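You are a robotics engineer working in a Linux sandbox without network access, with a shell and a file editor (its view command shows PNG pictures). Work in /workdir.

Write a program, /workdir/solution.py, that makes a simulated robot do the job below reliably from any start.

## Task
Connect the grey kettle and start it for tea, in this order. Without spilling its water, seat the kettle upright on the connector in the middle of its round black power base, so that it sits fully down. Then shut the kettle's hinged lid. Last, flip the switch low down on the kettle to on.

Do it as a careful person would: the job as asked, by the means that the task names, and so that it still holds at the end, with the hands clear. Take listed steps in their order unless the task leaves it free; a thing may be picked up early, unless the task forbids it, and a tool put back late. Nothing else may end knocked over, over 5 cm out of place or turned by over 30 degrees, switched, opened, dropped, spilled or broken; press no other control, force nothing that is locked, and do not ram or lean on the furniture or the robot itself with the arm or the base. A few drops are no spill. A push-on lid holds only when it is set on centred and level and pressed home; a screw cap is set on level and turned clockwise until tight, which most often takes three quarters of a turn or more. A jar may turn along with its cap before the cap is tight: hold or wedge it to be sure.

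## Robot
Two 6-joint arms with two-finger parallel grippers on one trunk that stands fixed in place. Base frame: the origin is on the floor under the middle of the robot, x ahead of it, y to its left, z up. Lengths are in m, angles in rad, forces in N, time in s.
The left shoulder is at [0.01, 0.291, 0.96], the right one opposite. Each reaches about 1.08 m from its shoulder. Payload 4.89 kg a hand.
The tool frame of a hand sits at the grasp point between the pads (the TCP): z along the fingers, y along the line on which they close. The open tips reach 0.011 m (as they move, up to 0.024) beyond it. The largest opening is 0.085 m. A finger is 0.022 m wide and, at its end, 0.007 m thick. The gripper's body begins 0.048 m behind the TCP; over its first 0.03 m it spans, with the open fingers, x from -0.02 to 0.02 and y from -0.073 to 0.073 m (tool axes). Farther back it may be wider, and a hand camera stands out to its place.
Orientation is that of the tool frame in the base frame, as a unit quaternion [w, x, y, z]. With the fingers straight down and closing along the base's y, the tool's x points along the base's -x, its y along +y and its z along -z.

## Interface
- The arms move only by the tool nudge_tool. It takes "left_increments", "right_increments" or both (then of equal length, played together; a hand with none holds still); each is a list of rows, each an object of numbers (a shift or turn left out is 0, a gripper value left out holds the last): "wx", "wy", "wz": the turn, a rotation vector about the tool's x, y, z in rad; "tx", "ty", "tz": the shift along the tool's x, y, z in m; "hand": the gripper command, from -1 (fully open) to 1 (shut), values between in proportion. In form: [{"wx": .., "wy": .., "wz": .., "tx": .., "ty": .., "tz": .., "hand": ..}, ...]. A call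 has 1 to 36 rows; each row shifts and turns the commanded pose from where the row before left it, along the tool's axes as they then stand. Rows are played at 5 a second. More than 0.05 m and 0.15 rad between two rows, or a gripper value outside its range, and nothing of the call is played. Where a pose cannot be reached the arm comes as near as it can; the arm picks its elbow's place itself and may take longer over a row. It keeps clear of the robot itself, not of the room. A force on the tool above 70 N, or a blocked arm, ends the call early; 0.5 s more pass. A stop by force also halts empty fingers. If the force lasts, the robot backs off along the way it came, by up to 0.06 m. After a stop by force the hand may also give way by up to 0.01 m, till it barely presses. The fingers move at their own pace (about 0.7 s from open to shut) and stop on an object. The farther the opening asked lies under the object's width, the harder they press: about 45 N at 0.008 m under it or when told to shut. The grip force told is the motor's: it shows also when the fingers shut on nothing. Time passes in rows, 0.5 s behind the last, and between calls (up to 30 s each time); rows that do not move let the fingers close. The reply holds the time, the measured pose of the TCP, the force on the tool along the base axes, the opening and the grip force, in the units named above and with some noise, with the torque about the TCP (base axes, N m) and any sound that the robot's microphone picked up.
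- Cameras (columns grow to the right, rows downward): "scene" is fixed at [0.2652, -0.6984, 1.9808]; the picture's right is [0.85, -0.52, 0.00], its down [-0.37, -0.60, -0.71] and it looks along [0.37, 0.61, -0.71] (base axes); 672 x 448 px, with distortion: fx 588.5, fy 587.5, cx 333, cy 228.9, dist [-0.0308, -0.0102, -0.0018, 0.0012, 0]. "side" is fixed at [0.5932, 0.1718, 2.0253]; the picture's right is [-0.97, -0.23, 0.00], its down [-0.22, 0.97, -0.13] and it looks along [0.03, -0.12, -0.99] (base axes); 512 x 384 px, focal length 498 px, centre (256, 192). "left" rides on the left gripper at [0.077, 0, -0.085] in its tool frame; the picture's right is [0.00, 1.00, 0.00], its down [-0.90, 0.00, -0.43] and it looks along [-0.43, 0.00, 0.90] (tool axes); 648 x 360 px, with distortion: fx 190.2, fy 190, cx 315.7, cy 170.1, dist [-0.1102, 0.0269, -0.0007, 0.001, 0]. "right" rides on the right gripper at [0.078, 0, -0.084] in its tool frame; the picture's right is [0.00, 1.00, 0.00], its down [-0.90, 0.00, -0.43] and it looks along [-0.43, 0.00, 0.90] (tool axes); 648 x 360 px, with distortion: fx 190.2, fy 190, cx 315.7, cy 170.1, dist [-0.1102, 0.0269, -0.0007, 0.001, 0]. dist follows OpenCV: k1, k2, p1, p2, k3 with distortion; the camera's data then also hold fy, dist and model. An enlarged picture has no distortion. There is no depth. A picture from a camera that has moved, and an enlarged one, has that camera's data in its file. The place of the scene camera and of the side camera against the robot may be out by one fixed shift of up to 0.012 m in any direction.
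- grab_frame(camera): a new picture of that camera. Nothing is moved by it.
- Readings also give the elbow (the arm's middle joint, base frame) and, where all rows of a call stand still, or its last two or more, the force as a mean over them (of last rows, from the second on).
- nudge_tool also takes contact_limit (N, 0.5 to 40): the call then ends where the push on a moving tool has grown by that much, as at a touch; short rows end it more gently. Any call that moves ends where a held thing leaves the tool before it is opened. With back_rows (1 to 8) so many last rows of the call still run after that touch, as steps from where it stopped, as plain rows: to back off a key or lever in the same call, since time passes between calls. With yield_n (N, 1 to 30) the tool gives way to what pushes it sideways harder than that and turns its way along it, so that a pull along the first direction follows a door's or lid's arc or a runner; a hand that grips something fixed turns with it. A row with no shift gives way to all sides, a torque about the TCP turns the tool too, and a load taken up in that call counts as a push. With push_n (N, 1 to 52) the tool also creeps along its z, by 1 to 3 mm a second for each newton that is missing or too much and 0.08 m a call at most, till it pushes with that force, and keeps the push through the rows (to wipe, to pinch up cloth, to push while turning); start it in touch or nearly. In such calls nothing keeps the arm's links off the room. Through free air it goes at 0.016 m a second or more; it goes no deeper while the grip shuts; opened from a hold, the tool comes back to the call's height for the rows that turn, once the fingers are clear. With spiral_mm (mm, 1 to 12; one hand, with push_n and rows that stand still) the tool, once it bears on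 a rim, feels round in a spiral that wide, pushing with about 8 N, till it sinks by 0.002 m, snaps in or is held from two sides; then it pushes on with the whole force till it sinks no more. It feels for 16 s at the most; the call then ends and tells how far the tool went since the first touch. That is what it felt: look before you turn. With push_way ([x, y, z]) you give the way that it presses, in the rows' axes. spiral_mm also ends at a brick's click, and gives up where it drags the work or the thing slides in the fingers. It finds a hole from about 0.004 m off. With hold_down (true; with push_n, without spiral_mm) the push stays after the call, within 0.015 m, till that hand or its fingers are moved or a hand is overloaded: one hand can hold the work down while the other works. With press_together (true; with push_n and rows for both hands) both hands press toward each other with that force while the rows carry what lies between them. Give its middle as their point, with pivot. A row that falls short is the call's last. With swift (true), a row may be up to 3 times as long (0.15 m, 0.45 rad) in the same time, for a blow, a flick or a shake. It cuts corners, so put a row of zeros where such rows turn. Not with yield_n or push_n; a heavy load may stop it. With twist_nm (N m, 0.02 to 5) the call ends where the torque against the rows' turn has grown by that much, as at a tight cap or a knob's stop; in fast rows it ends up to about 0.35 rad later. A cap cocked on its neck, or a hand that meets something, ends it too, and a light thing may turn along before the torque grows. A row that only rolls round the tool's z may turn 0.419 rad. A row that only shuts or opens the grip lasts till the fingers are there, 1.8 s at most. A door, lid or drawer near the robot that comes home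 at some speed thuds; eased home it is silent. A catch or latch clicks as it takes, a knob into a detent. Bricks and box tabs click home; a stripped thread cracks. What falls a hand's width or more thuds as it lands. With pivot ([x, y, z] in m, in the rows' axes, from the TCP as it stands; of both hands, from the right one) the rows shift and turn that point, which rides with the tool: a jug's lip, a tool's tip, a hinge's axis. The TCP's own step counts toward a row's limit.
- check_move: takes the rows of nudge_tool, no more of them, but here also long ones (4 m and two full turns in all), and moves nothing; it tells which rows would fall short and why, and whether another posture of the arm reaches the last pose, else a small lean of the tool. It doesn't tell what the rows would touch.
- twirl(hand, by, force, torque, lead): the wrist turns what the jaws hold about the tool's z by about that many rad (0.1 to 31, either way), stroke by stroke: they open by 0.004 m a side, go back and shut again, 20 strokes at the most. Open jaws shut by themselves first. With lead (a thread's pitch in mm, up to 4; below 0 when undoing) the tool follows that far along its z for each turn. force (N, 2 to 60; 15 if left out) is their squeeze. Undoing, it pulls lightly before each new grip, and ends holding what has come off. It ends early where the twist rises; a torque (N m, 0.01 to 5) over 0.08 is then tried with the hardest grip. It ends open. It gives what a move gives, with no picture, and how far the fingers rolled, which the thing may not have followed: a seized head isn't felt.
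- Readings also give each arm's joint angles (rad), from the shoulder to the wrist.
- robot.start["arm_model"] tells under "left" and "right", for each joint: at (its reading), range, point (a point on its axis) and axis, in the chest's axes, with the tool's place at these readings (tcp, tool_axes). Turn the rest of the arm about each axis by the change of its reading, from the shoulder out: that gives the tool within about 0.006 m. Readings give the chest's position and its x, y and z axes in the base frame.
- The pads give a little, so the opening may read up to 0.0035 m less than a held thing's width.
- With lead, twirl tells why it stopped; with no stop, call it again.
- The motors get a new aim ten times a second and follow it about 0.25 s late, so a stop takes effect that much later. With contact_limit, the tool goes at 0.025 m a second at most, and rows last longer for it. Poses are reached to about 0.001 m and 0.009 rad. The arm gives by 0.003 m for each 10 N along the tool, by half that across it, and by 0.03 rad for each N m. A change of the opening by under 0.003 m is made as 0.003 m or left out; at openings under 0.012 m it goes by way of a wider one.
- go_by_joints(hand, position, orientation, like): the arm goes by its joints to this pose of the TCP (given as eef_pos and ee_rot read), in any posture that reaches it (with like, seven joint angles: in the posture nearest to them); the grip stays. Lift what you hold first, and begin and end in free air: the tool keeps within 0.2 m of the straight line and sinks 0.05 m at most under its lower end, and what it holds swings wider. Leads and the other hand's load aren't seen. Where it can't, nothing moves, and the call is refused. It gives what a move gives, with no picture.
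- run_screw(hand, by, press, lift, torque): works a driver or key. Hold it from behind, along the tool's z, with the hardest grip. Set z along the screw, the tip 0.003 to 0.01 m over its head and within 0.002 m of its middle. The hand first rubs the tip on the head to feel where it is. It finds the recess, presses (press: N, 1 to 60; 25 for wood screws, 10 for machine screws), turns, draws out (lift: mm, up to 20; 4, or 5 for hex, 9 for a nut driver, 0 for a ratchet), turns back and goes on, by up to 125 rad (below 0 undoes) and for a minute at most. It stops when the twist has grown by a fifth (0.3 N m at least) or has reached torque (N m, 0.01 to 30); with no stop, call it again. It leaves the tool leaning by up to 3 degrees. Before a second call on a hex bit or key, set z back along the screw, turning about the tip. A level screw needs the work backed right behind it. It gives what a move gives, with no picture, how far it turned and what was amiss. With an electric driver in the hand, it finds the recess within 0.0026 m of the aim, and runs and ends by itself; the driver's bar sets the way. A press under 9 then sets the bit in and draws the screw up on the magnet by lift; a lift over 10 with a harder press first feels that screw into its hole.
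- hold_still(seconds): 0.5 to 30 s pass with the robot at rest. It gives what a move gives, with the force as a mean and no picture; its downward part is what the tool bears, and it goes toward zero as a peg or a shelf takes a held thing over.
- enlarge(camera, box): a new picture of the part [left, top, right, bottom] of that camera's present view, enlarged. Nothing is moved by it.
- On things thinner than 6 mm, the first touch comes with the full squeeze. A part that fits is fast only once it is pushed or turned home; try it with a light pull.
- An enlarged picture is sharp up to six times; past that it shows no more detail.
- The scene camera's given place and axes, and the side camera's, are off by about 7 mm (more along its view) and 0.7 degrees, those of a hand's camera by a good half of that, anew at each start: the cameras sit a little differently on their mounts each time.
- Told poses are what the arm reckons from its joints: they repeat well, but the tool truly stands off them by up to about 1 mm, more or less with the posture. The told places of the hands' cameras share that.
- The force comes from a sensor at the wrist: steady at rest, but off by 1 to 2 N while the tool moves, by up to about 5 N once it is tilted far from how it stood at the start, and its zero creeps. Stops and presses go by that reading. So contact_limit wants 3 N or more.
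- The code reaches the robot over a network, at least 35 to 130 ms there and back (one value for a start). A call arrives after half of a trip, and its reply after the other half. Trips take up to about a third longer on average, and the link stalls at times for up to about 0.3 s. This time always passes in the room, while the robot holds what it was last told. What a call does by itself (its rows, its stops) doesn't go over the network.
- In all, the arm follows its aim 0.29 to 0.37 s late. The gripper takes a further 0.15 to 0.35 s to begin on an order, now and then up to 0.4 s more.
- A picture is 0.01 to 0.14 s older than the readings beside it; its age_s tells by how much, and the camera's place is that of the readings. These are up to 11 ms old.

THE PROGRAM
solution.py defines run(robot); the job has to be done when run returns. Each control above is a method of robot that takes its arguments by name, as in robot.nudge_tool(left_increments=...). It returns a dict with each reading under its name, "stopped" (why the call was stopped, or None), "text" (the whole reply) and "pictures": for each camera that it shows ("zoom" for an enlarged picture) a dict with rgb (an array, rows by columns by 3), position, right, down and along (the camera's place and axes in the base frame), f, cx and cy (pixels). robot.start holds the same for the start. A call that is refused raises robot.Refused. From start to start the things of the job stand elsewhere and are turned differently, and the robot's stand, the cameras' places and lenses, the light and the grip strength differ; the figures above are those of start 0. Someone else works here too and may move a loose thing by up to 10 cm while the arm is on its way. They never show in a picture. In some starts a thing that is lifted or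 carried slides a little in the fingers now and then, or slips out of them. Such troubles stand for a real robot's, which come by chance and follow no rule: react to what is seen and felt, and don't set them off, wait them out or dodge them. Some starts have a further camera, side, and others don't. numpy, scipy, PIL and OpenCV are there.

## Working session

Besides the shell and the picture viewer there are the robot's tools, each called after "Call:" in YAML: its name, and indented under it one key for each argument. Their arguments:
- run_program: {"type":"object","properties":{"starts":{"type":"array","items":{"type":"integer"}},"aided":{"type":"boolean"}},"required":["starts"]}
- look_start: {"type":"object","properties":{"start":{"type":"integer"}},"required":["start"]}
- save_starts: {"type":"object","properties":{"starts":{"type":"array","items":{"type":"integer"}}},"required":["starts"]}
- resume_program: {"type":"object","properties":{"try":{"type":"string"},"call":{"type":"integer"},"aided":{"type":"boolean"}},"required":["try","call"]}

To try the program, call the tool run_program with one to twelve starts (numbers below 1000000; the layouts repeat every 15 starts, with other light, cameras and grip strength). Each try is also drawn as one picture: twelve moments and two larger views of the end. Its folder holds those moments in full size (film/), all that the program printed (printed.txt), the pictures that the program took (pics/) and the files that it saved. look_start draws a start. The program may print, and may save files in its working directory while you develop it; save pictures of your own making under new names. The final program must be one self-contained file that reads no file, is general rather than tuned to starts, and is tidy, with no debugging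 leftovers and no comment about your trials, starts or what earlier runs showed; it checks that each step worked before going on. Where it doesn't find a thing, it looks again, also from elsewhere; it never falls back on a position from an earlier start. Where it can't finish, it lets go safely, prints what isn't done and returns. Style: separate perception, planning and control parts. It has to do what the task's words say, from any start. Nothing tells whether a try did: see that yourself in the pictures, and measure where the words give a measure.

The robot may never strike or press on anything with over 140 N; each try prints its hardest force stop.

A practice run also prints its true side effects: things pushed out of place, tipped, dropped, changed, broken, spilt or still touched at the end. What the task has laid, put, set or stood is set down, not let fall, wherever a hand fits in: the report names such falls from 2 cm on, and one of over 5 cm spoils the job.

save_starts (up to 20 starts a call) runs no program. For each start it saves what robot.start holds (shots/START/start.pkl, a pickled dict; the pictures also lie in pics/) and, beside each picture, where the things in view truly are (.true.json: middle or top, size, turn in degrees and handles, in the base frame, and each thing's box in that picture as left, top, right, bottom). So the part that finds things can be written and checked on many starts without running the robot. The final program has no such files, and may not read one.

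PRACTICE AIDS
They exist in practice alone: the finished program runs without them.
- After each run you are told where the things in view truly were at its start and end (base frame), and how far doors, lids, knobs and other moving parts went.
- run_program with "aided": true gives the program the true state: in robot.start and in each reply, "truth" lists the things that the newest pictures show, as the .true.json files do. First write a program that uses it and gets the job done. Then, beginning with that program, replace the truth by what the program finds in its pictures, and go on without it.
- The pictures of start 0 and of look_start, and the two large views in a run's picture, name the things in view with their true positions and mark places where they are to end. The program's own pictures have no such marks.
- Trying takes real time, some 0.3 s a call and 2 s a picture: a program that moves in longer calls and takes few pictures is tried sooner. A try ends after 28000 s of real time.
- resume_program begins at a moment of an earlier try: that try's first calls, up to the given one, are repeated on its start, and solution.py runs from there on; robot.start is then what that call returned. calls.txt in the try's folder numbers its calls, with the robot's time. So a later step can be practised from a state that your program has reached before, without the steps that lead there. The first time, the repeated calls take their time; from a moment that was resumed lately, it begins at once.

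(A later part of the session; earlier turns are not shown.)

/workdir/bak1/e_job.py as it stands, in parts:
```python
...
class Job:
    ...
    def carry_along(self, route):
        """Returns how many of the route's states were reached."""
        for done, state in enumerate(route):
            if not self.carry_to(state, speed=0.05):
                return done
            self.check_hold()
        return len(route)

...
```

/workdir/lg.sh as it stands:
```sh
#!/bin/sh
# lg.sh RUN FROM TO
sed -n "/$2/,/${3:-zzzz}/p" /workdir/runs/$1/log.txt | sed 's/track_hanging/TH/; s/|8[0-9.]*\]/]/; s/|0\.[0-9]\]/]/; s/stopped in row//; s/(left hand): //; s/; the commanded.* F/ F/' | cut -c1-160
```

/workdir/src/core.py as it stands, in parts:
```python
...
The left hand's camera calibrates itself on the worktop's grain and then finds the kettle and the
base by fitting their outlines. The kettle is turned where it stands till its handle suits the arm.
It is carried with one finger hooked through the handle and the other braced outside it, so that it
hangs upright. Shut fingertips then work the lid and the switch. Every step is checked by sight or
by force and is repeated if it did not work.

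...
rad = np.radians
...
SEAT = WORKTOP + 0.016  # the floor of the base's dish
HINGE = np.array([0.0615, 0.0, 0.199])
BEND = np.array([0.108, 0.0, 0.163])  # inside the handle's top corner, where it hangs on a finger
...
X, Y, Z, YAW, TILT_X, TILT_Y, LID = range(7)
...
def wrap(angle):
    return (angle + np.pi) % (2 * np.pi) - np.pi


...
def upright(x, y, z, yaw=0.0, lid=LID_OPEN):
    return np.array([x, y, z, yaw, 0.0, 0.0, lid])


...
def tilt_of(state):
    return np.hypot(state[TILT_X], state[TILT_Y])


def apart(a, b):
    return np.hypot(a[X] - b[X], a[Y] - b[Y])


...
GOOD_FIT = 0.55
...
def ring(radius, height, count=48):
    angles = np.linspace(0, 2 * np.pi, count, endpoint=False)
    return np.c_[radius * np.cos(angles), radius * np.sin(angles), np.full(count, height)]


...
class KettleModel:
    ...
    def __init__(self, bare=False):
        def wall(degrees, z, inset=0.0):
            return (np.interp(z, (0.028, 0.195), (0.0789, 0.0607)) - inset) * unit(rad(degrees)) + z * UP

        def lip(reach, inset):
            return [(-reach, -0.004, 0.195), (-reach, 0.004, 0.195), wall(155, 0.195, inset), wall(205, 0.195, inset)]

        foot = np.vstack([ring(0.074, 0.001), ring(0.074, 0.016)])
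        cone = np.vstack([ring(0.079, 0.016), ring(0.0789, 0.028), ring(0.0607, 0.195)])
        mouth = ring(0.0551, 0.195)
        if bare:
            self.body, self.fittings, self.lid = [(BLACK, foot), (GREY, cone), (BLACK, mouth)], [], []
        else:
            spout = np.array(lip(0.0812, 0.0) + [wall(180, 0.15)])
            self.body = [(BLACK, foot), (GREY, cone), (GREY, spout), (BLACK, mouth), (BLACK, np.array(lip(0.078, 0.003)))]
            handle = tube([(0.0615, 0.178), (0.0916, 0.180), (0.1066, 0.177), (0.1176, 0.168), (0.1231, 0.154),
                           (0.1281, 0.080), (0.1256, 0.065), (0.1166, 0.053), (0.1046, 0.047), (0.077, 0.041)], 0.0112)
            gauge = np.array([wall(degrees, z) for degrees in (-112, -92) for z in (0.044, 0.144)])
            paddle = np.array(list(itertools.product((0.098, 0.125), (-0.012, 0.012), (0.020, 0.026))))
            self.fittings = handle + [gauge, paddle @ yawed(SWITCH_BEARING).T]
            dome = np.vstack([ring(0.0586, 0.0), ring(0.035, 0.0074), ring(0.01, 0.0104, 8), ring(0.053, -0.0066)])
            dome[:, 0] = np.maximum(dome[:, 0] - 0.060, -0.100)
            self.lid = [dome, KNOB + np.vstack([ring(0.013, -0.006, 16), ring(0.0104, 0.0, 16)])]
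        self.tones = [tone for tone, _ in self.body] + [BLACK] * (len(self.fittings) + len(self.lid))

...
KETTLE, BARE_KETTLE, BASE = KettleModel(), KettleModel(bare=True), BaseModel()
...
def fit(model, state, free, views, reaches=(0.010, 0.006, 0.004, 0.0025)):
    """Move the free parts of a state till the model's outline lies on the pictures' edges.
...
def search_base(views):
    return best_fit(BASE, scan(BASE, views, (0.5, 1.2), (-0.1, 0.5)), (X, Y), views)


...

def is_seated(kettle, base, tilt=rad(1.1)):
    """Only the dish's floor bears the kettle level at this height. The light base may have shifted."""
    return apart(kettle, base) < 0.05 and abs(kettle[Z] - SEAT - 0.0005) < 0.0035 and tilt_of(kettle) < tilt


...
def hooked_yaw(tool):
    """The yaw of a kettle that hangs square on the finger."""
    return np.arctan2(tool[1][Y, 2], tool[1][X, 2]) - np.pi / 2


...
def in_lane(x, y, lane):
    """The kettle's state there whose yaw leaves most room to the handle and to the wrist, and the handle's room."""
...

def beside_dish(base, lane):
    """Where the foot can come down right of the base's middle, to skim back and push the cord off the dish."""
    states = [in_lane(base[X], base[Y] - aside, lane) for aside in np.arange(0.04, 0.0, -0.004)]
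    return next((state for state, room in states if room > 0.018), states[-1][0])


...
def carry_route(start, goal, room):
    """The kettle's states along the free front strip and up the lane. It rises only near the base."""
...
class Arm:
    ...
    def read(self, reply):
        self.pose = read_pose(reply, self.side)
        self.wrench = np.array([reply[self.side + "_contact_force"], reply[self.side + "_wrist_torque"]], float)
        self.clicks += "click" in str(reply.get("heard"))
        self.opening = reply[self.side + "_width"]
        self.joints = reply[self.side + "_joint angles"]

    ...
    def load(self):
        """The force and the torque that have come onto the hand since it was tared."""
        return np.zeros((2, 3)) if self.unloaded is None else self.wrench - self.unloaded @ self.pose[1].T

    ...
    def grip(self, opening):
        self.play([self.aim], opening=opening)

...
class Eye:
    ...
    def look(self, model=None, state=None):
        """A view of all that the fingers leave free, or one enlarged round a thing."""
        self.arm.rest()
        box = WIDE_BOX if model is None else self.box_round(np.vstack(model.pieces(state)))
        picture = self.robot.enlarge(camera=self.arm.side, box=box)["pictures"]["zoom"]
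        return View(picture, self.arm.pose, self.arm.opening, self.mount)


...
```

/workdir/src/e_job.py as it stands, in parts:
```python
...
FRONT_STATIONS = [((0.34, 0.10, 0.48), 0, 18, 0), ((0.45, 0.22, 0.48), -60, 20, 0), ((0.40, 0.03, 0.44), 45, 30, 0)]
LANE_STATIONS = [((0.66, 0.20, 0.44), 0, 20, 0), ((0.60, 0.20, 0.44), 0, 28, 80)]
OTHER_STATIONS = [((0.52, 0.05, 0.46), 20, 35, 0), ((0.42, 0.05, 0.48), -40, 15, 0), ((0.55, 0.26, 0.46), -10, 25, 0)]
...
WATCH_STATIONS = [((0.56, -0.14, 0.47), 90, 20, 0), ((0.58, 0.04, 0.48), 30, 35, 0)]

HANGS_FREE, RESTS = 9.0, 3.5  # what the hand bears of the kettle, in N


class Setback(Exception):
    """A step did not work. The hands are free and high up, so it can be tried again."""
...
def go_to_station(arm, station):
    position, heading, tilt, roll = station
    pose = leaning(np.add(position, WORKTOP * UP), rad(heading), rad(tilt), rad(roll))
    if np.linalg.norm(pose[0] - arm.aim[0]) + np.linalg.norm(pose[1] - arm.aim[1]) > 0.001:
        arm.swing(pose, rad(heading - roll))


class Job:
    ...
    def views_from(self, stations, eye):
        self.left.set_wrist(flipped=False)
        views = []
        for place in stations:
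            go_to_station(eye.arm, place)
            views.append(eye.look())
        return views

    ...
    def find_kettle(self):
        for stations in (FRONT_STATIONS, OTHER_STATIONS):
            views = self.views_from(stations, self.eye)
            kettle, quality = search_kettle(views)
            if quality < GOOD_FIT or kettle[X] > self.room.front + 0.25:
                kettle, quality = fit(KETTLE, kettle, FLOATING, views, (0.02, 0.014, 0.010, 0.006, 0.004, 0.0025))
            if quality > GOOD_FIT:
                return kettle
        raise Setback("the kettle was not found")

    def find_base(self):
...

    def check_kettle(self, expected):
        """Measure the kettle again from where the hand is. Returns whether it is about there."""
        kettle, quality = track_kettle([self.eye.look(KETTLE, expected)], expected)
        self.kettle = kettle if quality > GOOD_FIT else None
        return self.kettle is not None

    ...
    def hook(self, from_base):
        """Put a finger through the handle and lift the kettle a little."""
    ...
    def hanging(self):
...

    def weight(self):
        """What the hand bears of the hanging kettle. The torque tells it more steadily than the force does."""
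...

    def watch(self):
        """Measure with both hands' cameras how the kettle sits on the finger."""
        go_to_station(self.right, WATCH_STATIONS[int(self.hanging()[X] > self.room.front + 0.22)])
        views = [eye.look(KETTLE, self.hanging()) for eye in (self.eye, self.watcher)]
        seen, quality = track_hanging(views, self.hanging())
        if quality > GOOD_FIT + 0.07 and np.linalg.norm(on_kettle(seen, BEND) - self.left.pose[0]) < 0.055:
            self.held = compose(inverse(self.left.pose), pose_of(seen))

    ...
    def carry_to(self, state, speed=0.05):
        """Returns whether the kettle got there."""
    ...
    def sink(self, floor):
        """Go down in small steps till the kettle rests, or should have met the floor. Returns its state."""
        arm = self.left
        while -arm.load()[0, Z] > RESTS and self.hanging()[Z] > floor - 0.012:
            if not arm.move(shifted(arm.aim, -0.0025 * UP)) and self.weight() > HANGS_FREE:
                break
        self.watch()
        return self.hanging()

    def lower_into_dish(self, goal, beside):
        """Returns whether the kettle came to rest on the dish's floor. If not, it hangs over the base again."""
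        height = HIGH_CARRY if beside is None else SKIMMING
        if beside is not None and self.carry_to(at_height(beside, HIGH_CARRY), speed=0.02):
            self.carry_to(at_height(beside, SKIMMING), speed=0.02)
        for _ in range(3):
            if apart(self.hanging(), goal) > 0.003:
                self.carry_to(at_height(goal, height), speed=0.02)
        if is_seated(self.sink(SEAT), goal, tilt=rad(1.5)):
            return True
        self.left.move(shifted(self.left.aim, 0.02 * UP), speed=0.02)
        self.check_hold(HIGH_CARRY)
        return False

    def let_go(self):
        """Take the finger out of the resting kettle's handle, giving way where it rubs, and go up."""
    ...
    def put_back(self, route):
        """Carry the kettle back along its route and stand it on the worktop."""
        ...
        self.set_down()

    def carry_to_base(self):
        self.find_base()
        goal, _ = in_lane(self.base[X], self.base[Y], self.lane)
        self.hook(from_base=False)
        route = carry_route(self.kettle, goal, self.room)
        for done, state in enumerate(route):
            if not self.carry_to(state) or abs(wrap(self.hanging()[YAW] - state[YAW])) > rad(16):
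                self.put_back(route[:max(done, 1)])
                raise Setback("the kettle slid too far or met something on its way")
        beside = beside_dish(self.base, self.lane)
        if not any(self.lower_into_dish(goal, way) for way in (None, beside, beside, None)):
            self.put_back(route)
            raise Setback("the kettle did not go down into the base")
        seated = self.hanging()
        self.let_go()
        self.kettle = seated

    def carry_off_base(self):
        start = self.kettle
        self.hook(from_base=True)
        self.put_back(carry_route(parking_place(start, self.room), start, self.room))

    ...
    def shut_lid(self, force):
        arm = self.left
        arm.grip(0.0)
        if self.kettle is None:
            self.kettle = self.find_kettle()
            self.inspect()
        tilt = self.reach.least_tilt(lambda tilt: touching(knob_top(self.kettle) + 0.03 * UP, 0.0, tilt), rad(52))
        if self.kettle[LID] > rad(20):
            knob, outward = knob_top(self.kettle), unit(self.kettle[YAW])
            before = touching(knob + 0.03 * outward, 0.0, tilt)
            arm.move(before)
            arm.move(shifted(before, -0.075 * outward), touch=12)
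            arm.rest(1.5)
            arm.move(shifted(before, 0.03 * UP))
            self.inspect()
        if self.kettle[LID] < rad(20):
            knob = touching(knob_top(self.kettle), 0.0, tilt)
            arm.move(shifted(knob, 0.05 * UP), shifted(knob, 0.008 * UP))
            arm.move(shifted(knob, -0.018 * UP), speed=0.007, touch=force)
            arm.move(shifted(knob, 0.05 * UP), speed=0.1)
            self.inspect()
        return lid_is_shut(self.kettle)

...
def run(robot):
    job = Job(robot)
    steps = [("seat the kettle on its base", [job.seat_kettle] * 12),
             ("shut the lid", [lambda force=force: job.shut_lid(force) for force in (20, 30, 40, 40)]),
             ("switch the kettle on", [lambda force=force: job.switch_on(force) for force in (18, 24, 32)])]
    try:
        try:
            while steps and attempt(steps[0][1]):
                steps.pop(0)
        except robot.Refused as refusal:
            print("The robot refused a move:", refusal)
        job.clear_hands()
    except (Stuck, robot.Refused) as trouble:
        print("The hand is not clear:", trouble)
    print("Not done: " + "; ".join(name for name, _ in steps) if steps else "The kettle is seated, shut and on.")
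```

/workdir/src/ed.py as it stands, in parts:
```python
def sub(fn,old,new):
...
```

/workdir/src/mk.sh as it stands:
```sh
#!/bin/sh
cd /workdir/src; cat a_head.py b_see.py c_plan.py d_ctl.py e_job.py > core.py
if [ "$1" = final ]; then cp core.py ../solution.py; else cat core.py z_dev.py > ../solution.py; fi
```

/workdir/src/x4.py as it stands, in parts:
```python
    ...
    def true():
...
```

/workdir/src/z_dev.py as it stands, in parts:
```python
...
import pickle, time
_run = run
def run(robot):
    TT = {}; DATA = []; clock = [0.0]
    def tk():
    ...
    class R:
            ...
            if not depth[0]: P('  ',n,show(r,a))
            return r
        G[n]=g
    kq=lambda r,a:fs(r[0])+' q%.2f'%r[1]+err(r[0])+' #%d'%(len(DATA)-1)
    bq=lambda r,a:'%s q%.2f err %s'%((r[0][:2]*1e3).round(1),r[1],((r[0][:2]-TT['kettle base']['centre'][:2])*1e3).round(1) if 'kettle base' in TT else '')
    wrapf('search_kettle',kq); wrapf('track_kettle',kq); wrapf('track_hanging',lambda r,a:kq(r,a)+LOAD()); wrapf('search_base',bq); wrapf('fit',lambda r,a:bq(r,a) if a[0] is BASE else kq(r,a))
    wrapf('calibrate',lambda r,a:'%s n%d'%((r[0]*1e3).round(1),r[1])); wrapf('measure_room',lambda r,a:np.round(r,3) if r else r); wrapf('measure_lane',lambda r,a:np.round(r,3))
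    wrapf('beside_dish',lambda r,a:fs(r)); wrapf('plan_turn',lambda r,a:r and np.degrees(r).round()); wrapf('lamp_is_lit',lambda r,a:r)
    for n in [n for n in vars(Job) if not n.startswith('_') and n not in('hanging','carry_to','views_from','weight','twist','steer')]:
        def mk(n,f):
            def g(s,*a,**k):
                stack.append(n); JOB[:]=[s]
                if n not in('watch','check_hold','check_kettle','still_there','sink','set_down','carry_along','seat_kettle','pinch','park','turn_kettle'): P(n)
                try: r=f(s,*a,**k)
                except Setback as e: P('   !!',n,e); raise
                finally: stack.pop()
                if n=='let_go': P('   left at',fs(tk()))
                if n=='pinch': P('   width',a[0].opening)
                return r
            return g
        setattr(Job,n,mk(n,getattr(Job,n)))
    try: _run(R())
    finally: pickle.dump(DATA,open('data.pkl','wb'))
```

```bash
cd /workdir; ./lg.sh 030_start187 carry_to_base shut_lid | head -120
```

```text
 71.4 carry_to_base
 71.4 find_base
 80.1    search_base [946.5 254.4] q0.53 err [-3.5 -0.6]
 84.6    fit [948.7 254.7] q0.98 err [-1.3 -0.3]
 85.7    measure_lane [0.395 0.111]
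 85.7 hook
 99.8    track_kettle [480.7 72.9 900.0|-118.1 0.0 0.0] q0.82 err[1.1 -1.0 -0.0|-1.2 -0.0 0.0] #14
118.0    TH [480.6 73.2 928.0|-116.0 0.5 0.1] q0.86 err[0.6 0.4 0.1|-0.0 0.4 -0.2] #16 w12.8 F[  0.7   0.2 -12.6] tw-0.3 o51.7 b[950 255]
121.6    TH [481.5 73.7 922.9|-116.1 0.3 0.1] q0.85 err[0.7 0.1 0.7|0.0 0.2 -0.4] #18 w12.9 F[  0.3   0.6 -11.3] tw1.3 o51.7 b[950 255]
125.3    TH [478.6 72.6 921.1|-116.1 -0.3 0.4] q0.85 err[1.0 0.1 0.7|0.0 0.2 -0.3] #20 w13.0 F[  0.6   1.  -12.4] tw1.2 o51.7 b[950 255]
132.0    TH [479.1 163.3 921.7|-109.6 -0.4 0.5] q0.81 err[0.6 -0.2 1.0|0.4 0.0 -0.2] #22 w13.2 F[ -0.1   0.6 -12.5] tw1.2 o51.7 b[950 255]
138.7    TH [478.9 255.2 922.0|-102.7 0.1 0.5] q0.89 err[0.2 0.4 1.2|0.3 0.4 -0.2] #24 w13.4 F[ -1.1   1.5 -12.3] tw1.3 o52.0 b[950 255]
148.0    TH [597.1 254.4 921.8|-120.3 0.0 0.3] q0.88 err[1.3 -0.5 1.3|-0.1 0.1 -0.3] #26 w13.1 F[  1.3   0.3 -12.8] tw1.1 o52.0 b[950 255]
155.6    TH [714.1 255.0 935.0|-125.2 0.2 0.5] q0.75 err[1.3 -0.2 0.4|-0.6 0.1 -0.1] #28 w12.7 F[  1.4  -0.6 -12.4] tw1.0 o52.0 b[950 255]
163.5    TH [829.1 256.2 940.4|-125.4 0.4 0.8] q0.77 err[0.4 -0.0 0.8|-0.8 0.3 0.2] #30 w12.7 F[  1.1  -0.7 -12.3] tw0.4 o52.4 b[950 255]
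171.5    TH [948.5 253.1 940.9|-125.7 0.0 0.9] q0.69 err[-1.2 -1.1 1.8|-0.3 -0.2 0.2] #32 w12.4 F[  0.4  -1.3 -11.6] tw0.7 o52.4 b[950 255]
171.5    beside_dish [948.7 234.7 916.0|-133.0 0.0 0.0]
171.5 lower_into_dish
186.9    TH [954.4 255.0 926.5|-126.8 1.9 -0.9] q0.72 err[-1.4 -0.3 1.8|-0.2 0.1 0.3] #34 w1.8 F[ 1.4 -3.  -0.5] tw0.6 o52.4 b[954 256]
191.6    TH [948.1 253.3 938.1|-125.4 0.4 0.9] q0.73 err[-0.5 -1.3 2.0|-0.8 -0.1 0.2] #36 w11.5 F[  1.5  -0.9 -11.3] tw-0.2 o52.4 b[954 256]
191.6 lower_into_dish
196.0    TH [950.0 235.1 938.9|-131.6 0.6 0.9] q0.75 err[-0.3 -0.5 1.0|-0.7 0.0 0.1] #38 w12.6 F[  2.7  -0.3 -11.9] tw1.3 o52.4 b[954 256]
200.0    TH [950.0 231.4 929.0|-133.2 0.3 0.6] q0.74 err[-1.1 -0.4 1.3|-0.3 0.1 0.3] #40 w11.6 F[  2.1  -0.8 -11.4] tw1.0 o52.4 b[954 256]
204.5    TH [956.0 249.1 929.4|-129.0 -0.7 -0.7] q0.74 err[-1.6 -0.9 1.8|-0.7 -0.1 0.3] #42 w11.8 F[  1.1  -1.7 -10.8] tw-0.1 o52.4 b[954 256]
208.6    TH [954.4 250.0 929.0|-131.0 -1.2 -1.7] q0.73 err[-1.1 -0.7 1.5|-0.7 0.0 0.2] #44 w12.0 F[  1.9  -1.6 -10.9] tw-3.0 o52.4 b[954 256]
212.4    TH [955.0 252.3 930.0|-132.3 -1.5 -3.1] q0.76 err[0.7 0.5 1.6|-0.2 0.2 -0.2] #46 w12.0 F[  2.   -1.7 -10.5] tw-4.8 o52.4 b[954 256]
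220.2    TH [955.3 252.7 925.5|-132.3 -0.8 -3.3] q0.75 err[-0.5 -0.1 1.2|-0.2 0.0 0.2] #48 w8.3 F[-0.4 -4.4 -2.3] tw-6.4 o52.4 b[955 256]
225.8    TH [949.1 254.9 939.7|-130.8 -1.4 -1.8] q0.72 err[-1.6 -0.1 1.4|-0.2 0.2 0.4] #50 w12.9 F[  1.5  -0.9 -12.2] tw-6.3 o52.7 b[955 256]
225.8 lower_into_dish
230.1    TH [941.4 242.3 938.8|-134.8 -0.1 -0.4] q0.77 err[-0.4 -0.2 1.0|-0.2 0.2 0.1] #52 w13.0 F[  2.3  -0.8 -12.1] tw-5.0 o52.7 b[955 256]
234.4    TH [945.4 238.2 929.5|-133.6 -0.1 -0.0] q0.74 err[-0.7 -0.4 1.3|-0.3 -0.0 0.2] #54 w12.5 F[  1.7  -0.9 -11.9] tw-2.1 o52.7 b[955 256]
238.9    TH [952.6 249.3 928.4|-129.0 -0.9 -0.1] q0.73 err[-1.8 -0.3 1.6|-0.2 0.1 0.4] #56 w13.2 F[  1.5  -1.3 -11.8] tw-0.6 o52.7 b[955 256]
242.8    TH [951.7 252.2 929.1|-129.8 -0.8 -0.9] q0.72 err[-1.9 -1.2 1.2|-0.6 -0.1 0.5] #58 w13.3 F[  2.2  -1.6 -11.3] tw-2.7 o52.7 b[955 256]
246.7    TH [950.0 252.8 929.7|-130.6 -1.0 -1.3] q0.71 err[-1.5 -1.0 1.9|-0.4 -0.2 0.1] #60 w13.6 F[  2.   -1.4 -12. ] tw-3.8 o52.7 b[955 256]
257.2    TH [954.8 253.2 921.0|-131.2 0.2 -2.7] q0.76 err[0.2 -0.4 2.1|-0.4 0.1 -0.2] #62 w8.1 F[ 2.4 -3.1 -0.6] tw-4.8 o52.7 b[955 256]
261.9    TH [950.4 253.9 933.0|-130.1 -0.9 -1.4] q0.75 err[-0.1 -0.8 1.3|-0.5 -0.1 0.1] #64 w13.7 F[  1.2  -1.3 -12. ] tw-4.8 o52.7 b[955 256]
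265.8    TH [947.6 255.4 939.6|-129.3 -0.8 -0.8] q0.75 err[-0.7 -0.8 1.6|-0.3 -0.2 0.0] #66 w14.7 F[  1.7  -1.6 -12.2] tw-4.1 o52.7 b[955 256]
265.8 lower_into_dish
281.7    TH [955.1 253.8 920.4|-131.0 0.0 -2.2] q0.74 err[0.3 0.4 1.8|-0.3 0.3 -0.0] #68 w9.3 F[ 2.1 -3.6 -3.9] tw-3.3 o53.0 b[955 256]
286.4    TH [950.2 254.6 934.5|-129.7 -0.8 -1.0] q0.75 err[-0.2 -0.2 1.4|-0.2 -0.1 -0.1] #70 w14.1 F[  1.8  -1.4 -12.7] tw-4.8 o53.0 b[955 256]
290.0    TH [947.8 254.7 939.5|-129.3 -0.8 -0.6] q0.78 err[-0.8 -0.6 1.4|-0.4 0.0 0.1] #72 w14.4 F[  1.7  -1.5 -12.5] tw-3.8 o53.0 b[955 256]
290.0 put_back
293.6    TH [950.0 255.4 940.6|-129.7 -0.5 -1.1] q0.74 err[-0.4 -0.3 1.1|-0.4 -0.0 0.2] #74 w14.3 F[  1.5  -1.1 -12.2] tw-3.6 o53.0 b[955 256]
302.5    TH [822.8 261.6 938.8|-126.4 0.8 0.6] q0.79 err[0.3 0.2 0.6|-0.4 0.2 0.1] #76 w12.8 F[  1.9   0.1 -11.7] tw-3.7 o53.0 b[955 256]
310.0    TH [715.7 254.3 934.8|-126.6 0.6 0.6] q0.75 err[1.6 0.5 1.0|-0.0 0.3 -0.4] #78 w12.7 F[  1.7   0.  -12.4] tw-0.4 o53.0 b[955 256]
317.6    TH [598.2 252.6 922.5|-122.0 0.3 0.8] q0.84 err[0.8 -0.5 0.6|0.2 0.1 -0.2] #80 w12.6 F[  1.2  -0.6 -12.4] tw-0.5 o53.0 b[955 256]
327.0    TH [477.2 255.0 922.4|-103.8 0.2 0.8] q0.88 err[0.2 0.3 0.6|0.5 0.2 -0.1] #82 w13.2 F[ -0.6   1.7 -12.8] tw-0.5 o53.0 b[955 256]
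333.7    TH [480.9 165.1 922.8|-111.1 0.5 0.8] q0.81 err[1.1 -0.3 0.7|-0.1 0.0 -0.1] #84 w12.7 F[  0.5   0.7 -11.8] tw0.0 o52.7 b[955 256]
340.4    TH [479.1 73.5 921.6|-117.5 0.2 0.6] q0.84 err[0.7 0.9 0.9|0.3 0.4 -0.3] #86 w12.7 F[  0.4  -0.2 -11.8] tw-0.4 o52.7 b[955 256]
356.3    TH [481.0 74.1 901.4|-117.6 0.8 -0.2] q0.82 err[1.1 0.7 1.0|0.4 0.4 -0.5] #88 w10.4 F[-2.9 -0.8 -0.2] tw-0.2 o51.7 b[955 256]
356.3 let_go
375.0    left at [480.1 75.2 900.2|-116.5 0.1 -0.1]
375.0    !! carry_to_base the kettle did not go down into the base
375.0    !! seat_kettle the kettle did not go down into the base
375.0 find_kettle
393.3    search_kettle [479.9 74.8 900.0|-117.0 0.0 0.0] q0.76 err[-0.2 -0.4 -0.2|-0.5 -0.1 0.1] #91
393.3 carry_to_base
393.3 find_base
403.7    search_base [951.3 255.8] q0.54 err [-3.7 -0.2]
408.4    fit [953.7 256.2] q0.97 err [-1.3  0.2]
409.5    measure_lane [0.396 0.11 ]
409.5 hook
423.8    track_kettle [480.9 73.8 900.0|-117.5 0.0 0.0] q0.83 err[0.9 -1.4 -0.2|-0.9 -0.1 0.1] #96
442.2    TH [482.4 74.7 928.3|-115.2 0.7 -0.0] q0.86 err[0.6 0.7 1.1|0.1 0.5 -0.3] #98 w12.4 F[  0.7   0.6 -12.1] tw-0.1 o51.7 b[955 256]
445.9    TH [483.0 74.1 921.9|-115.4 -0.0 0.2] q0.86 err[0.5 0.2 0.8|0.1 0.2 -0.4] #100 w12.8 F[  0.8   1.3 -11.2] tw2.0 o51.7 b[955 256]
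449.6    TH [480.1 74.2 922.1|-115.4 -0.0 0.2] q0.85 err[0.4 0.8 0.7|0.1 0.6 -0.3] #102 w12.8 F[  0.6   0.9 -12.3] tw1.9 o51.7 b[955 256]
456.3    TH [479.0 164.0 922.1|-108.1 -0.3 0.3] q0.80 err[0.9 -0.4 1.3|0.3 -0.0 -0.4] #104 w12.8 F[  0.    0.9 -11.4] tw1.9 o52.0 b[955 256]
463.1    TH [479.9 256.6 921.7|-101.9 0.2 0.1] q0.85 err[0.5 -0.1 0.6|-0.2 0.1 0.1] #106 w13.1 F[ -1.    1.5 -11.7] tw2.0 o52.0 b[955 256]
472.5    TH [599.7 255.1 922.4|-120.0 -0.3 0.5] q0.85 err[0.8 -0.7 0.9|-0.3 0.1 0.0] #108 w12.7 F[  1.1  -0.  -12. ] tw2.1 o52.0 b[955 256]
479.9    TH [715.3 257.1 935.3|-124.7 0.4 0.1] q0.73 err[0.6 -0.1 1.1|-0.2 0.2 -0.3] #110 w12.6 F[  1.4   0.1 -11.5] tw1.3 o52.0 b[955 256]
488.9    TH [835.5 256.1 940.8|-124.7 0.3 0.4] q0.77 err[0.5 -0.3 0.8|-0.3 0.2 0.1] #112 w12.2 F[  2.   -0.4 -11.3] tw1.4 o52.4 b[955 256]
496.9    TH [951.7 255.8 941.2|-124.5 0.2 0.8] q0.72 err[-1.0 -1.2 1.2|-0.4 -0.2 0.2] #114 w12.6 F[  0.9  -0.3 -11.1] tw1.3 o52.4 b[955 256]
496.9    beside_dish [953.7 236.2 916.0|-132.0 0.0 0.0]
496.9 lower_into_dish
512.9    TH [961.5 254.3 922.3|-128.0 2.2 -0.8] q0.75 err[-1.6 -0.8 1.0|-0.5 0.0 0.5] #116 w1.6 F[ 1.8 -2.4 -2.3] tw1.2 o52.0 b[960 257]
517.8    TH [953.9 253.4 935.0|-126.1 0.7 1.2] q0.69 err[0.0 -0.8 1.9|-0.6 0.0 -0.2] #118 w12.1 F[  1.6   0.3 -10.7] tw-2.0 o52.0 b[960 257]
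517.8 lower_into_dish
523.1    TH [955.5 236.3 939.2|-132.0 0.5 0.6] q0.77 err[0.0 -0.3 1.2|-0.5 -0.0 -0.1] #120 w12.6 F[  1.7  -0.1 -11.4] tw-0.1 o52.0 b[960 257]
527.1    TH [954.1 235.7 929.2|-132.3 0.7 0.7] q0.75 err[-0.3 -1.1 1.1|-0.7 -0.0 -0.0] #122 w12.7 F[  1.6  -0.1 -11. ] tw-0.2 o52.0 b[960 257]
531.6    TH [958.6 251.2 929.9|-128.8 -0.1 0.1] q0.74 err[-0.8 -1.0 0.8|-0.4 -0.1 0.2] #124 w13.1 F[  1.6  -0.2 -11.2] tw-0.5 o52.0 b[960 257]
535.5    TH [956.9 253.4 928.8|-130.1 -0.3 -0.5] q0.75 err[-0.6 -0.2 1.1|-0.4 0.1 0.0] #126 w12.8 F[  1.4  -0.6 -11. ] tw-2.7 o52.0 b[960 257]
539.4    TH [956.1 254.8 929.3|-130.7 -0.8 -1.1] q0.74 err[-1.3 -0.7 1.1|-0.3 -0.1 0.2] #128 w12.9 F[  1.5  -0.7 -10. ] tw-3.9 o52.4 b[960 257]
549.8    TH [960.9 254.7 920.6|-131.1 -0.0 -2.5] q0.74 err[0.4 0.5 1.7|-0.3 0.3 -0.1] #130 w7.9 F[ 1.8 -3.4 -0.4] tw-4.9 o52.4 b[960 257]
554.5    TH [954.5 254.6 933.0|-130.2 -0.9 -0.9] q0.76 err[-0.8 -0.8 0.9|-0.4 -0.0 0.3] #132 w13.4 F[  2.3  -0.6 -10.9] tw-5.3 o52.4 b[960 257]
558.5    TH [953.1 255.9 939.8|-129.5 -0.4 -0.6] q0.74 err[-0.6 -1.0 1.4|-0.9 -0.0 0.3] #134 w13.6 F[  1.4  -0.4 -10.7] tw-4.5 o52.4 b[960 257]
558.5 lower_into_dish
562.8    TH [947.6 243.1 939.7|-132.9 0.4 0.7] q0.77 err[0.2 -0.7 1.3|-0.6 0.1 -0.1] #136 w13.3 F[  2.   -0.7 -10.9] tw-3.6 o52.4 b[960 257]
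567.1    TH [953.0 236.2 928.3|-132.8 0.5 0.9] q0.75 err[-0.1 -0.5 1.5|-0.6 0.1 -0.1] #138 w12.8 F[  2.   -0.3 -10.8] tw-0.8 o52.4 b[960 257]
571.4    TH [956.8 253.0 929.8|-128.2 0.3 0.2] q0.74 err[-0.3 -0.4 1.5|-0.5 0.0 0.0] #140 w13.2 F[  0.9   0.1 -10.6] tw-0.8 o52.4 b[960 257]
575.2    TH [956.4 254.7 928.6|-128.9 0.1 -0.2] q0.74 err[-1.1 -0.3 1.1|-0.5 0.1 0.4] #142 w13.1 F[  1.2  -0.2 -10.3] tw-2.2 o52.4 b[960 257]
578.9    TH [956.0 254.7 929.3|-129.6 -0.3 -0.3] q0.74 err[-0.4 -0.6 1.1|-0.5 0.0 0.1] #144 w13.2 F[  1.6  -0.9 -10. ] tw-2.8 o52.7 b[960 257]
589.4    TH [960.3 253.5 919.2|-130.7 0.4 -1.3] q0.73 err[-0.1 -0.4 1.7|-0.3 0.0 -0.0] #146 w9.3 F[ 1.6 -2.3 -2.4] tw-4.1 o52.7 b[960 257]
589.4 let_go
608.5    left at [959.6 252.7 916.0|-131.5 0.1 0.0]
608.5 inspect
622.8    track_kettle [959.7 251.9 915.5|-132.4 -0.1 0.3] q0.81 err[0.1 -0.8 -0.6|-0.9 -0.2 0.3] #148
622.8 shut_lid
```

```bash
cd /workdir/src && mkdir -p ../bak2 && cp a_head.py b_see.py c_plan.py d_ctl.py e_job.py z_dev.py ../bak2/ && cat ed.py && python3 - <<'EOF'
from ed import *
sub('a_head.py','''base by fitting their outlines. The kettle is turned where it stands till its handle suits the arm.
It is carried with one finger hooked through the handle and the other braced outside it, so that it
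hangs upright. Shut fingertips then work the lid and the switch. Every step is checked by sight or
by force and is repeated if it did not work.''','''base by fitting their outlines. The kettle is turned where it stands till its handle suits the arm.
It is carried with one finger hooked through the handle and the other braced outside it, so that it
hangs upright, while both hands' cameras watch how it sits there. Shut fingertips then work the lid
and the switch. Every step is checked by sight, force or sound and is repeated if it did not work.''')
sub('a_head.py','''HINGE = np.array''','''FOOT_RADIUS = 0.074
HINGE = np.array''')
sub('b_see.py','''np.vstack([ring(0.074, 0.001), ring(0.074, 0.016)])''','''np.vstack([ring(FOOT_RADIUS, 0.001), ring(FOOT_RADIUS, 0.016)])''')
s=open('b_see.py').read()
i=s.index('def is_seated')
s=s[:i]+'''def is_seated(kettle, base, askew=0.0):
    """Whether the kettle is on the dish's floor: nothing else bears it level at this height.

    The light base may have shifted under it, and a hand may hold it askew by that angle."""
    return (apart(kettle, base) < 0.05 and tilt_of(kettle) < rad(1.1) + askew
            and abs(kettle[Z] - SEAT - 0.0005) < 0.0035 + FOOT_RADIUS * askew)


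def lid_is_shut(kettle, clicked):
    """An unlatched lid rests about three degrees open, which is little more than a picture's error."""
    return kettle[LID] < rad(4.0 if clicked else 2.5)


'''
open('b_see.py','w').write(s)

sub('c_plan.py','''def beside_dish(base, lane):''','''def beside_dish(base, lane, margin):''')
sub('c_plan.py','''if room > 0.018), states''','''if room > margin), states''')

sub('e_job.py','''HANGS_FREE, RESTS = 9.0, 3.5  # what the hand bears of the kettle, in N
''','''HANGS_FREE, RESTS = 9.0, 3.5  # what the hand bears of the kettle, in N
LID_FORCES, SWITCH_FORCES = (20, 30, 40, 40), (18, 26, 34, 40)  # for the first try and the later ones
''')
sub('e_job.py','''        for stations in (FRONT_STATIONS, OTHER_STATIONS):
            views = self.views_from(stations, self.eye)
            kettle''','''        for stations in (FRONT_STATIONS, LANE_STATIONS, OTHER_STATIONS):
            views = self.views_from(stations, self.eye)
            kettle''')
sub('e_job.py','''    def check_kettle(self, expected):''','''    def check_base(self):
        """With the kettle in the lane, let the right hand's camera see whether the base has been moved."""
        go_to_station(self.right, WATCH_STATIONS[1])
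        base, quality = fit(BASE, self.base, (X, Y), [self.watcher.look(BASE, self.base)])
        if quality < GOOD_FIT:
            base, _ = search_base([self.watcher.look()])
            base, quality = fit(BASE, base, (X, Y), [self.watcher.look(BASE, base)])
        if quality > GOOD_FIT and 0.007 < apart(base, self.base) < 0.13:
            self.base = base

    def check_kettle(self, expected):''')
sub('e_job.py','''    def watch(self):''','''    def swivel(self):
        return abs(wrap(self.hanging()[YAW] - hooked_yaw(self.left.pose)))

    def watch(self):''')
sub('e_job.py','''        if is_seated(self.sink(SEAT), goal, tilt=rad(1.5)):
            return True''','''        resting = self.sink(SEAT)
        if is_seated(resting, goal, askew=rad(1.9 if self.weight() > 2 * RESTS else 0.4)):
            return True''')
s=open('e_job.py').read()
i=s.index('    def carry_to_base'); j=s.index('    def carry_off_base')
s=s[:i]+'''    def carry_along(self, route, passed):
        """Carry the kettle through the route's states, adding them to those passed."""
        for state in route:
            if not self.carry_to(state) or self.swivel() > rad(16):
                self.put_back(passed or route[:1])
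                raise Setback("the kettle slid too far or met something on its way")
            passed.append(state)

    def carry_to_base(self):
        def route():
            return carry_route(self.kettle, in_lane(self.base[X], self.base[Y], self.lane)[0], self.room)

        self.find_base()
        self.hook(from_base=False)
        passed = []
        self.carry_along([state for state in route() if state[X] < self.base[X] - 0.21], passed)
        self.check_base()
        self.carry_along([state for state in route()[:-1] if state[X] > passed[-1][X] + 0.05] + route()[-1:], passed)
        ways = [None] + [beside_dish(self.base, self.lane, margin) for margin in (0.018, 0.008)] + [None]
        if not any(self.swivel() < rad(22) and self.lower_into_dish(passed[-1], way) for way in ways):
            self.put_back(passed)
            raise Setback("the kettle did not go down into the base")
        seated = self.hanging()
        self.let_go()
        self.kettle = seated

'''+s[j:]
open('e_job.py','w').write(s)
sub('e_job.py','''        arm = self.left
        arm.grip(0.0)
        if self.kettle is None:''','''        arm, clicks = self.left, self.left.clicks
        arm.grip(0.0)
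        if self.kettle is None:''')
sub('e_job.py','''        return lid_is_shut(self.kettle)''','''        clicked = arm.clicks > clicks
        return lid_is_shut(self.kettle, clicked) and (clicked or force == max(LID_FORCES))''')
sub('e_job.py','''for force in (20, 30, 40, 40)]''','''for force in LID_FORCES]''')
sub('e_job.py','''for force in (18, 24, 32)]''','''for force in SWITCH_FORCES]''')
sub('z_dev.py',"""'weight','twist','steer')""","""'weight','swivel')""")
EOF
grep -n "0.0002 \* force" e_job.py; ./mk.sh; python3 -c "import core"; python3 -m pyflakes core.py 2>&1 | head
```

```text
def sub(fn,old,new):
    s=open(fn).read(); assert s.count(old)==1,(fn,old,s.count(old))
    open(fn,'w').write(s.replace(old,new))
def between(fn,a,b,new):
    s=open(fn).read(); i=s.index(a); j=s.index(b,i); open(fn,'w').write(s[:i]+new+s[j:])
388:            arm.move(shifted(paddle, -(0.008 + 0.0002 * force) * UP), speed=0.01, touch=force)
python3.13: No module named pyflakes
```

```bash
cd /workdir/src && python3 - <<'EOF'
from ed import *
sub('e_job.py','(18, 26, 34, 40)','(18, 24, 32)')
sub('z_dev.py',"""    try: _run(R())""","""    if 'base' in TEST:
        fb=Job.find_base
        def fb2(s):
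            fb(s)
            if 'base' in TEST: TEST.remove('base'); s.base=s.base+np.r_[-0.06,0.02,np.zeros(5)]
        Job.find_base=fb2
    if 'right' in TEST:
        pt=G['plan_turn']; G['plan_turn']=lambda k,g,r: pt(k,g,r) if r.side<0 or JOB[0].__dict__.get('rt') else None
        tk0=Job.turn_kettle
        def tk1(s):
            try: tk0(s)
            finally: s.rt=True
        Job.turn_kettle=tk1
    if 'lost' in TEST:
        sl=Job.shut_lid
        def sl2(s,f):
            if 'lost' in TEST: TEST.remove('lost'); s.kettle=None
            return sl(s,f)
        Job.shut_lid=sl2
    try: _run(R())""")
sub('z_dev.py',"_run = run\n","_run = run\nTEST = {'base','right','lost'}\n")
EOF
./mk.sh; python3 - <<'EOF'
import json,glob
for s in range(15):
    f=glob.glob(f'/workdir/shots/{s}/pics/*scene.true.json') or glob.glob(f'/workdir/shots/{s}/*scene*.true.json') or glob.glob(f'/workdir/shots/{s}/**/*.true.json',recursive=True)
    d={}
    for g in f:
        t=json.load(open(g)); t=t if isinstance(t,list) else t.get('things',t)
        for x in t: d[x['name']]=x
    k=d.get('kettle'); b=d.get('kettle base')
    print(s, k and (k['centre'][:2],k['yaw']), b and b['centre'][:2])
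EOF
```

```text
0 ([0.604, -0.012], 163.0) [0.974, 0.189]
1 ([0.494, 0.09], 8.0) [0.987, 0.232]
2 ([0.579, 0.176], -19.0) [0.925, 0.19]
3 ([0.513, 0.128], -25.0) [0.769, 0.212]
4 ([0.482, 0.145], -53.0) [0.935, 0.232]
5 ([0.438, 0.077], 120.0) [0.87, 0.305]
6 ([0.489, 0.04], -38.0) [0.867, 0.251]
7 ([0.475, 0.04], -86.0) [0.95, 0.255]
8 ([0.558, -0.051], 130.0) [1.004, 0.243]
9 ([0.577, 0.149], 97.0) [0.84, 0.261]
10 ([0.59, 0.108], 110.0) [0.969, 0.219]
11 ([0.484, 0.008], 179.0) [0.74, 0.217]
12 ([0.62, 0.19], -7.0) [1.05, 0.24]
13 ([0.529, -0.048], 61.0) [0.925, 0.19]
14 ([0.552, 0.118], -121.0) [0.91, 0.262]
```

Call:
run_program:
  starts: [188,191,193]
  aided: true

```text
start 188: the program ran to its end; ended at 367 s after 205 calls; force stops 0; side effects: none; picture: runs/031_start188/film.png
truly, at the start (base frame, m): kettle middle [0.558, -0.051, 0.998], turned 130.0 degrees; kettle base middle [1.004, 0.243, 0.911], turned -36.0 degrees; kettle lid middle [0.543, -0.034, 1.156], turned to 82.0 degrees (shut 0.0, open 82.0); kettle switch middle [0.617, 0.029, 0.922], turned to 0.0 degrees (shut 0.0, open 14.0)
truly, at the end (base frame, m): kettle middle [0.988, 0.216, 1.014], turned -125.0 degrees; kettle base middle [1.004, 0.243, 0.911], turned -36.0 degrees; kettle lid middle [1.004, 0.239, 1.115], turned to -0.0 degrees (shut 0.0, open 82.0); kettle switch middle [0.896, 0.252, 0.929], turned to 14.0 degrees (shut 0.0, open 14.0)
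truly, parts that move: kettle lid turns from 0 (shut) to 82 (open) degrees: 82 at the start, -0 to 82 on the way, -0 at the end; kettle switch turns from 0 (shut) to 14 (open) degrees: 0 at the start, 0 to 14 on the way, 14 at the end; sandwich press switch turns from -7 (shut) to 7 (open) degrees: -7 at the start, -7 to -7 on the way, -7 at the end; sandwich press lid turns from 0 (shut) to 100 (open) degrees: -0 at the start, -0 to -0 on the way, -0 at the end; top drawer slides from 0 (shut) to 475 (open) mm: 0 at the start, 0 to 0 on the way, 0 at the end; toaster lever slides from 0 (shut) to 76 (open) mm: -0 at the start, -0 to -0 on the way, -0 at the end; toaster browning dial turns from 0 (shut) to 250 (open) degrees: 100 at the start, 100 to 100 on the way, 100 at the end; tripod leg turns from 0 (shut) to 26 (open) degrees: -0 at the start, -0 to -0 on the way, -0 at the end
The kettle is seated, shut and on.

start 191: the program crashed; ended at 145 s after 83 calls; force stops 0; side effects: kettle is still touched; picture: runs/031_start191/film.png
truly, at the start (base frame, m): kettle middle [0.484, 0.008, 0.998], turned 179.0 degrees; kettle base middle [0.74, 0.217, 0.911], turned -94.0 degrees; kettle lid middle [0.462, 0.007, 1.156], turned to 82.0 degrees (shut 0.0, open 82.0); kettle switch middle [0.462, 0.105, 0.922], turned to 0.0 degrees (shut 0.0, open 14.0)
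truly, at the end (base frame, m): kettle middle [0.47, -0.025, 1.02], turned -132.0 degrees; kettle base middle [0.74, 0.217, 0.911], turned -94.0 degrees; kettle lid middle [0.457, -0.042, 1.178], turned to 81.8 degrees (shut 0.0, open 82.0); kettle switch middle [0.382, 0.021, 0.945], turned to 0.0 degrees (shut 0.0, open 14.0); sandwich press switch middle [0.679, -0.17, 0.928], turned to -7.0 degrees (shut -7.0, open 7.0); sandwich press lid middle [0.793, -0.06, 0.993], turned to -0.0 degrees (shut 0.0, open 100.0); top drawer middle [0.576, -0.32, 0.778], slid to 0.0 (shut 0.0, open 0.475); kitchen scale tare button middle [0.654, -0.38, 0.919], slid to -0.0 (shut 0.0, open 0.002); sandwich press middle [0.816, -0.06, 0.934], turned -90.0 degrees; kitchen scale middle [0.74, -0.325, 0.909], turned -90.0 degrees
truly, parts that move: kettle lid turns from 0 (shut) to 82 (open) degrees: 82 at the start, 81.8 to 82 on the way, 81.8 at the end; kettle switch turns from 0 (shut) to 14 (open) degrees: 0 at the start, 0 to 0 on the way, 0 at the end; toaster lever slides from 0 (shut) to 76 (open) mm: -0 at the start, -0 to -0 on the way, -0 at the end; sandwich press switch turns from -7 (shut) to 7 (open) degrees: -7 at the start, -7 to -7 on the way, -7 at the end; sandwich press lid turns from 0 (shut) to 100 (open) degrees: -0 at the start, -0 to -0 on the way, -0 at the end; top drawer slides from 0 (shut) to 475 (open) mm: 0 at the start, 0 to 0 on the way, 0 at the end; kitchen scale tare button slides from 0 (shut) to 2 (open) mm: -0 at the start, -0 to -0 on the way, -0 at the end; toaster browning dial turns from 0 (shut) to 250 (open) degrees: 100 at the start, 100 to 100 on the way, 100 at the end
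Traceback (most recent call last):
  File "solution.py", line 1366, in run
    try: _run(R())
         ~~~~^^^^^
  File "solution.py", line 1273, in run
    while steps and attempt(steps[0][1]):
                    ~~~~~~~^^^^^^^^^^^^^
  File "solution.py", line 1259, in attempt
    if one_try():
       ~~~~~~~^^
  File "solution.py", line 1339, in g
    try: r=f(s,*a,**k)
           ~^^^^^^^^^^
  File "solution.py", line 1206, in seat_kettle
    self.carry_to_base()
    ~~~~~~~~~~~~~~~~~~^^
  File "solution.py", line 1339, in g
    try: r=f(s,*a,**k)
           ~^^^^^^^^^^
  File "solution.py", line 1181, in carry_to_base
    self.carry_along([state for state in route()[:-1] if state[X] > passed[-1][X] + 0.05] + route()[-1:], passed)
                                                                    ~~~~~~^^^^
IndexError: list index out of range

start 193: the program ran to its end; ended at 348 s after 195 calls; force stops 0; side effects: none; picture: runs/031_start193/film.png
truly, at the start (base frame, m): kettle middle [0.529, -0.048, 0.998], turned 61.0 degrees; kettle base middle [0.925, 0.19, 0.911], turned 66.0 degrees; kettle lid middle [0.539, -0.028, 1.156], turned to 82.0 degrees (shut 0.0, open 82.0); kettle switch middle [0.625, -0.073, 0.922], turned to 0.0 degrees (shut 0.0, open 14.0)
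truly, at the end (base frame, m): kettle middle [0.901, 0.168, 1.014], turned -142.0 degrees; kettle base middle [0.926, 0.19, 0.911], turned 66.0 degrees; kettle lid middle [0.924, 0.184, 1.115], turned to -0.0 degrees (shut 0.0, open 82.0); kettle switch middle [0.824, 0.229, 0.929], turned to 14.0 degrees (shut 0.0, open 14.0)
truly, parts that move: kettle lid turns from 0 (shut) to 82 (open) degrees: 82 at the start, -0 to 82 on the way, -0 at the end; kettle switch turns from 0 (shut) to 14 (open) degrees: 0 at the start, 0 to 14 on the way, 14 at the end; toaster lever slides from 0 (shut) to 76 (open) mm: -0 at the start, -0 to -0 on the way, -0 at the end; sandwich press lid turns from 0 (shut) to 100 (open) degrees: -0 at the start, -0 to -0 on the way, -0 at the end; sandwich press switch turns from -7 (shut) to 7 (open) degrees: -7 at the start, -7 to -7 on the way, -7 at the end; top drawer slides from 0 (shut) to 475 (open) mm: 0 at the start, 0 to 0 on the way, 0 at the end; kitchen scale tare button slides from 0 (shut) to 2 (open) mm: -0 at the start, -0 to -0 on the way, -0 at the end; toaster browning dial turns from 0 (shut) to 250 (open) degrees: 100 at the start, 100 to 100 on the way, 100 at the end
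The kettle is seated, shut and on.
```

```bash
cd /workdir; ./lg.sh 031_start188 survey | grep -v "TH \[[45]" | cut -c1-130
```

```text
  0.0 survey
 28.0    calibrate [ 3.7  0.5  1.4  3.3  1.1 -0.1] n807
 28.0    measure_room [0.436 0.592]
 41.6    calibrate [1.2 0.1 7.6 1.  3.7 4.6] n793
 46.8    search_kettle [579.0 -75.6 900.0|129.9 0.0 0.0] q0.80 err[0.9 -0.9 0.2|0.0 -0.1 -0.0] #6
 46.8    plan_turn [-50. -50.  38.]
 50.4 pinch_and_turn
 50.4    plan_turn [-50. -50.  38.]
 64.4    width 0.0237
 82.8 find_kettle
 96.4    search_kettle [582.6 -65.5 900.0|-144.2 0.0 0.0] q0.77 err[1.8 -1.1 0.2|-0.1 -0.2 -0.3] #9
 96.4 carry_to_base
 96.4 find_base
107.4    search_base [1001.8  242.1] q0.64 err [-2.2 -0.9]
112.1    fit [1003.6  242. ] q1.00 err [-0.4 -1. ]
113.5    measure_lane [0.394 0.08 ]
113.5 hook
128.9    track_kettle [582.8 -66.2 900.0|-145.0 0.0 0.0] q0.83 err[2.0 -1.8 0.2|-1.0 -0.2 -0.3] #14
145.2    stop:  5 the held thing left the tool F [-5.3, -4.9, -11.5]
189.5    TH [703.7 260.8 934.4|-120.4 0.2 0.6] q0.77 err[1.2 -0.7 1.7|0.0 0.0 -0.4] #28 w12.9 F[ -1.5   0.4 -10.6] tw0.2 o50.7 b[1
189.5 check_base
190.9    fit [954.1 266.1] q0.14 err [-49.9  23.1]
192.2    search_base [1000.7  241.2] q0.43 err [-3.3 -1.8]
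193.7    fit [1002.8  241.1] q0.94 err [-1.2 -1.9]
200.6    TH [790.5 242.1 939.7|-125.2 0.3 0.5] q0.81 err[0.1 -1.1 1.7|-0.4 0.1 0.1] #33 w12.9 F[ -1.9  -0.3 -10.4] tw-0.4 o50.3 b[
208.5    TH [897.6 240.3 939.8|-125.6 0.1 0.6] q0.75 err[1.2 -1.7 1.9|-0.9 -0.0 -0.2] #35 w13.0 F[ -1.9   0.2 -10.6] tw-0.3 o50.3 
217.1    TH [999.6 236.0 937.6|-127.5 -1.4 2.8] q0.75 err[-1.2 -1.4 1.0|-0.8 -0.0 0.5] #37 w12.7 F[ -1.1  -0.4 -10.8] tw-0.9 o53.3
221.4    TH [997.2 236.5 939.8|-127.5 0.5 1.6] q0.74 err[-1.7 -1.6 1.7|-0.4 -0.1 0.3] #39 w12.9 F[ -0.7  -0.4 -10.2] tw-2.3 o53.3 
221.4    beside_dish [1002.8 201.1 916.0|-139.0 0.0 0.0]
221.4    beside_dish [1002.8 201.1 916.0|-139.0 0.0 0.0]
221.4 lower_into_dish
225.7    TH [1003.1 240.8 939.8|-126.8 0.7 1.0] q0.74 err[-1.4 -1.1 1.5|-0.5 0.0 0.4] #41 w13.0 F[ -1.7  -0.5 -10.9] tw-2.1 o53.3 
242.1    TH [1006.3 241.9 918.7|-127.4 1.3 0.5] q0.78 err[-1.5 -1.8 0.8|-1.0 -0.2 0.8] #43 w10.4 F[-2.8 -1.2 -1.8] tw-2.0 o52.5 b[
242.1 let_go
261.3    left at [1005.7 242.0 915.8|-125.4 0.0 0.3]
261.3 inspect
276.2    track_kettle [1007.8 241.7 916.6|-125.8 -0.1 -0.2] q0.85 err[2.1 -0.2 0.8|-0.4 -0.1 -0.4] #45
276.2 shut_lid
278.5 find_kettle
295.0    search_kettle [1025.0 242.0 900.0|-128.4 0.0 0.0] q0.35 err[19.2 -0.0 -15.8|-3.0 -0.0 -0.3|-81.9] #48
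295.0    fit [1007.1 241.7 915.6|-125.7 -0.0 0.3] q0.65 err[1.3 -0.3 -0.2|-0.3 -0.1 0.1|-81.9] #48
295.0 inspect
305.9    track_kettle [1007.8 241.6 916.2|-125.8 -0.0 -0.1] q0.85 err[2.1 -0.4 0.4|-0.4 -0.0 -0.4] #50
317.1 inspect
323.9    track_kettle [1008.1 241.7 916.5|-125.7 -0.2 -0.6|3.7] q0.83 err[2.3 -0.3 0.7|-0.3 -0.2 -0.8] #52
333.3    stop:  21 the force on the tool changed by as much as was asked F [-0.7, -1.3, 2.9]
333.3    text: heard: click
335.0 inspect
342.3    track_kettle [1008.0 241.6 916.4|-125.5 -0.2 -0.6] q0.81 err[2.2 -0.3 0.6|-0.1 -0.2 -0.9|0.6] #54
342.3 switch_on
351.5    text: heard: click
355.7 inspect
362.8    track_kettle [1007.8 241.5 916.9|-125.3 -0.4 -0.8] q0.80 err[2.1 -0.4 1.1|0.1 -0.4 -1.0|0.9] #56
362.8    lamp_is_lit True
362.8    lamp_is_lit True
362.8 clear_hands
```

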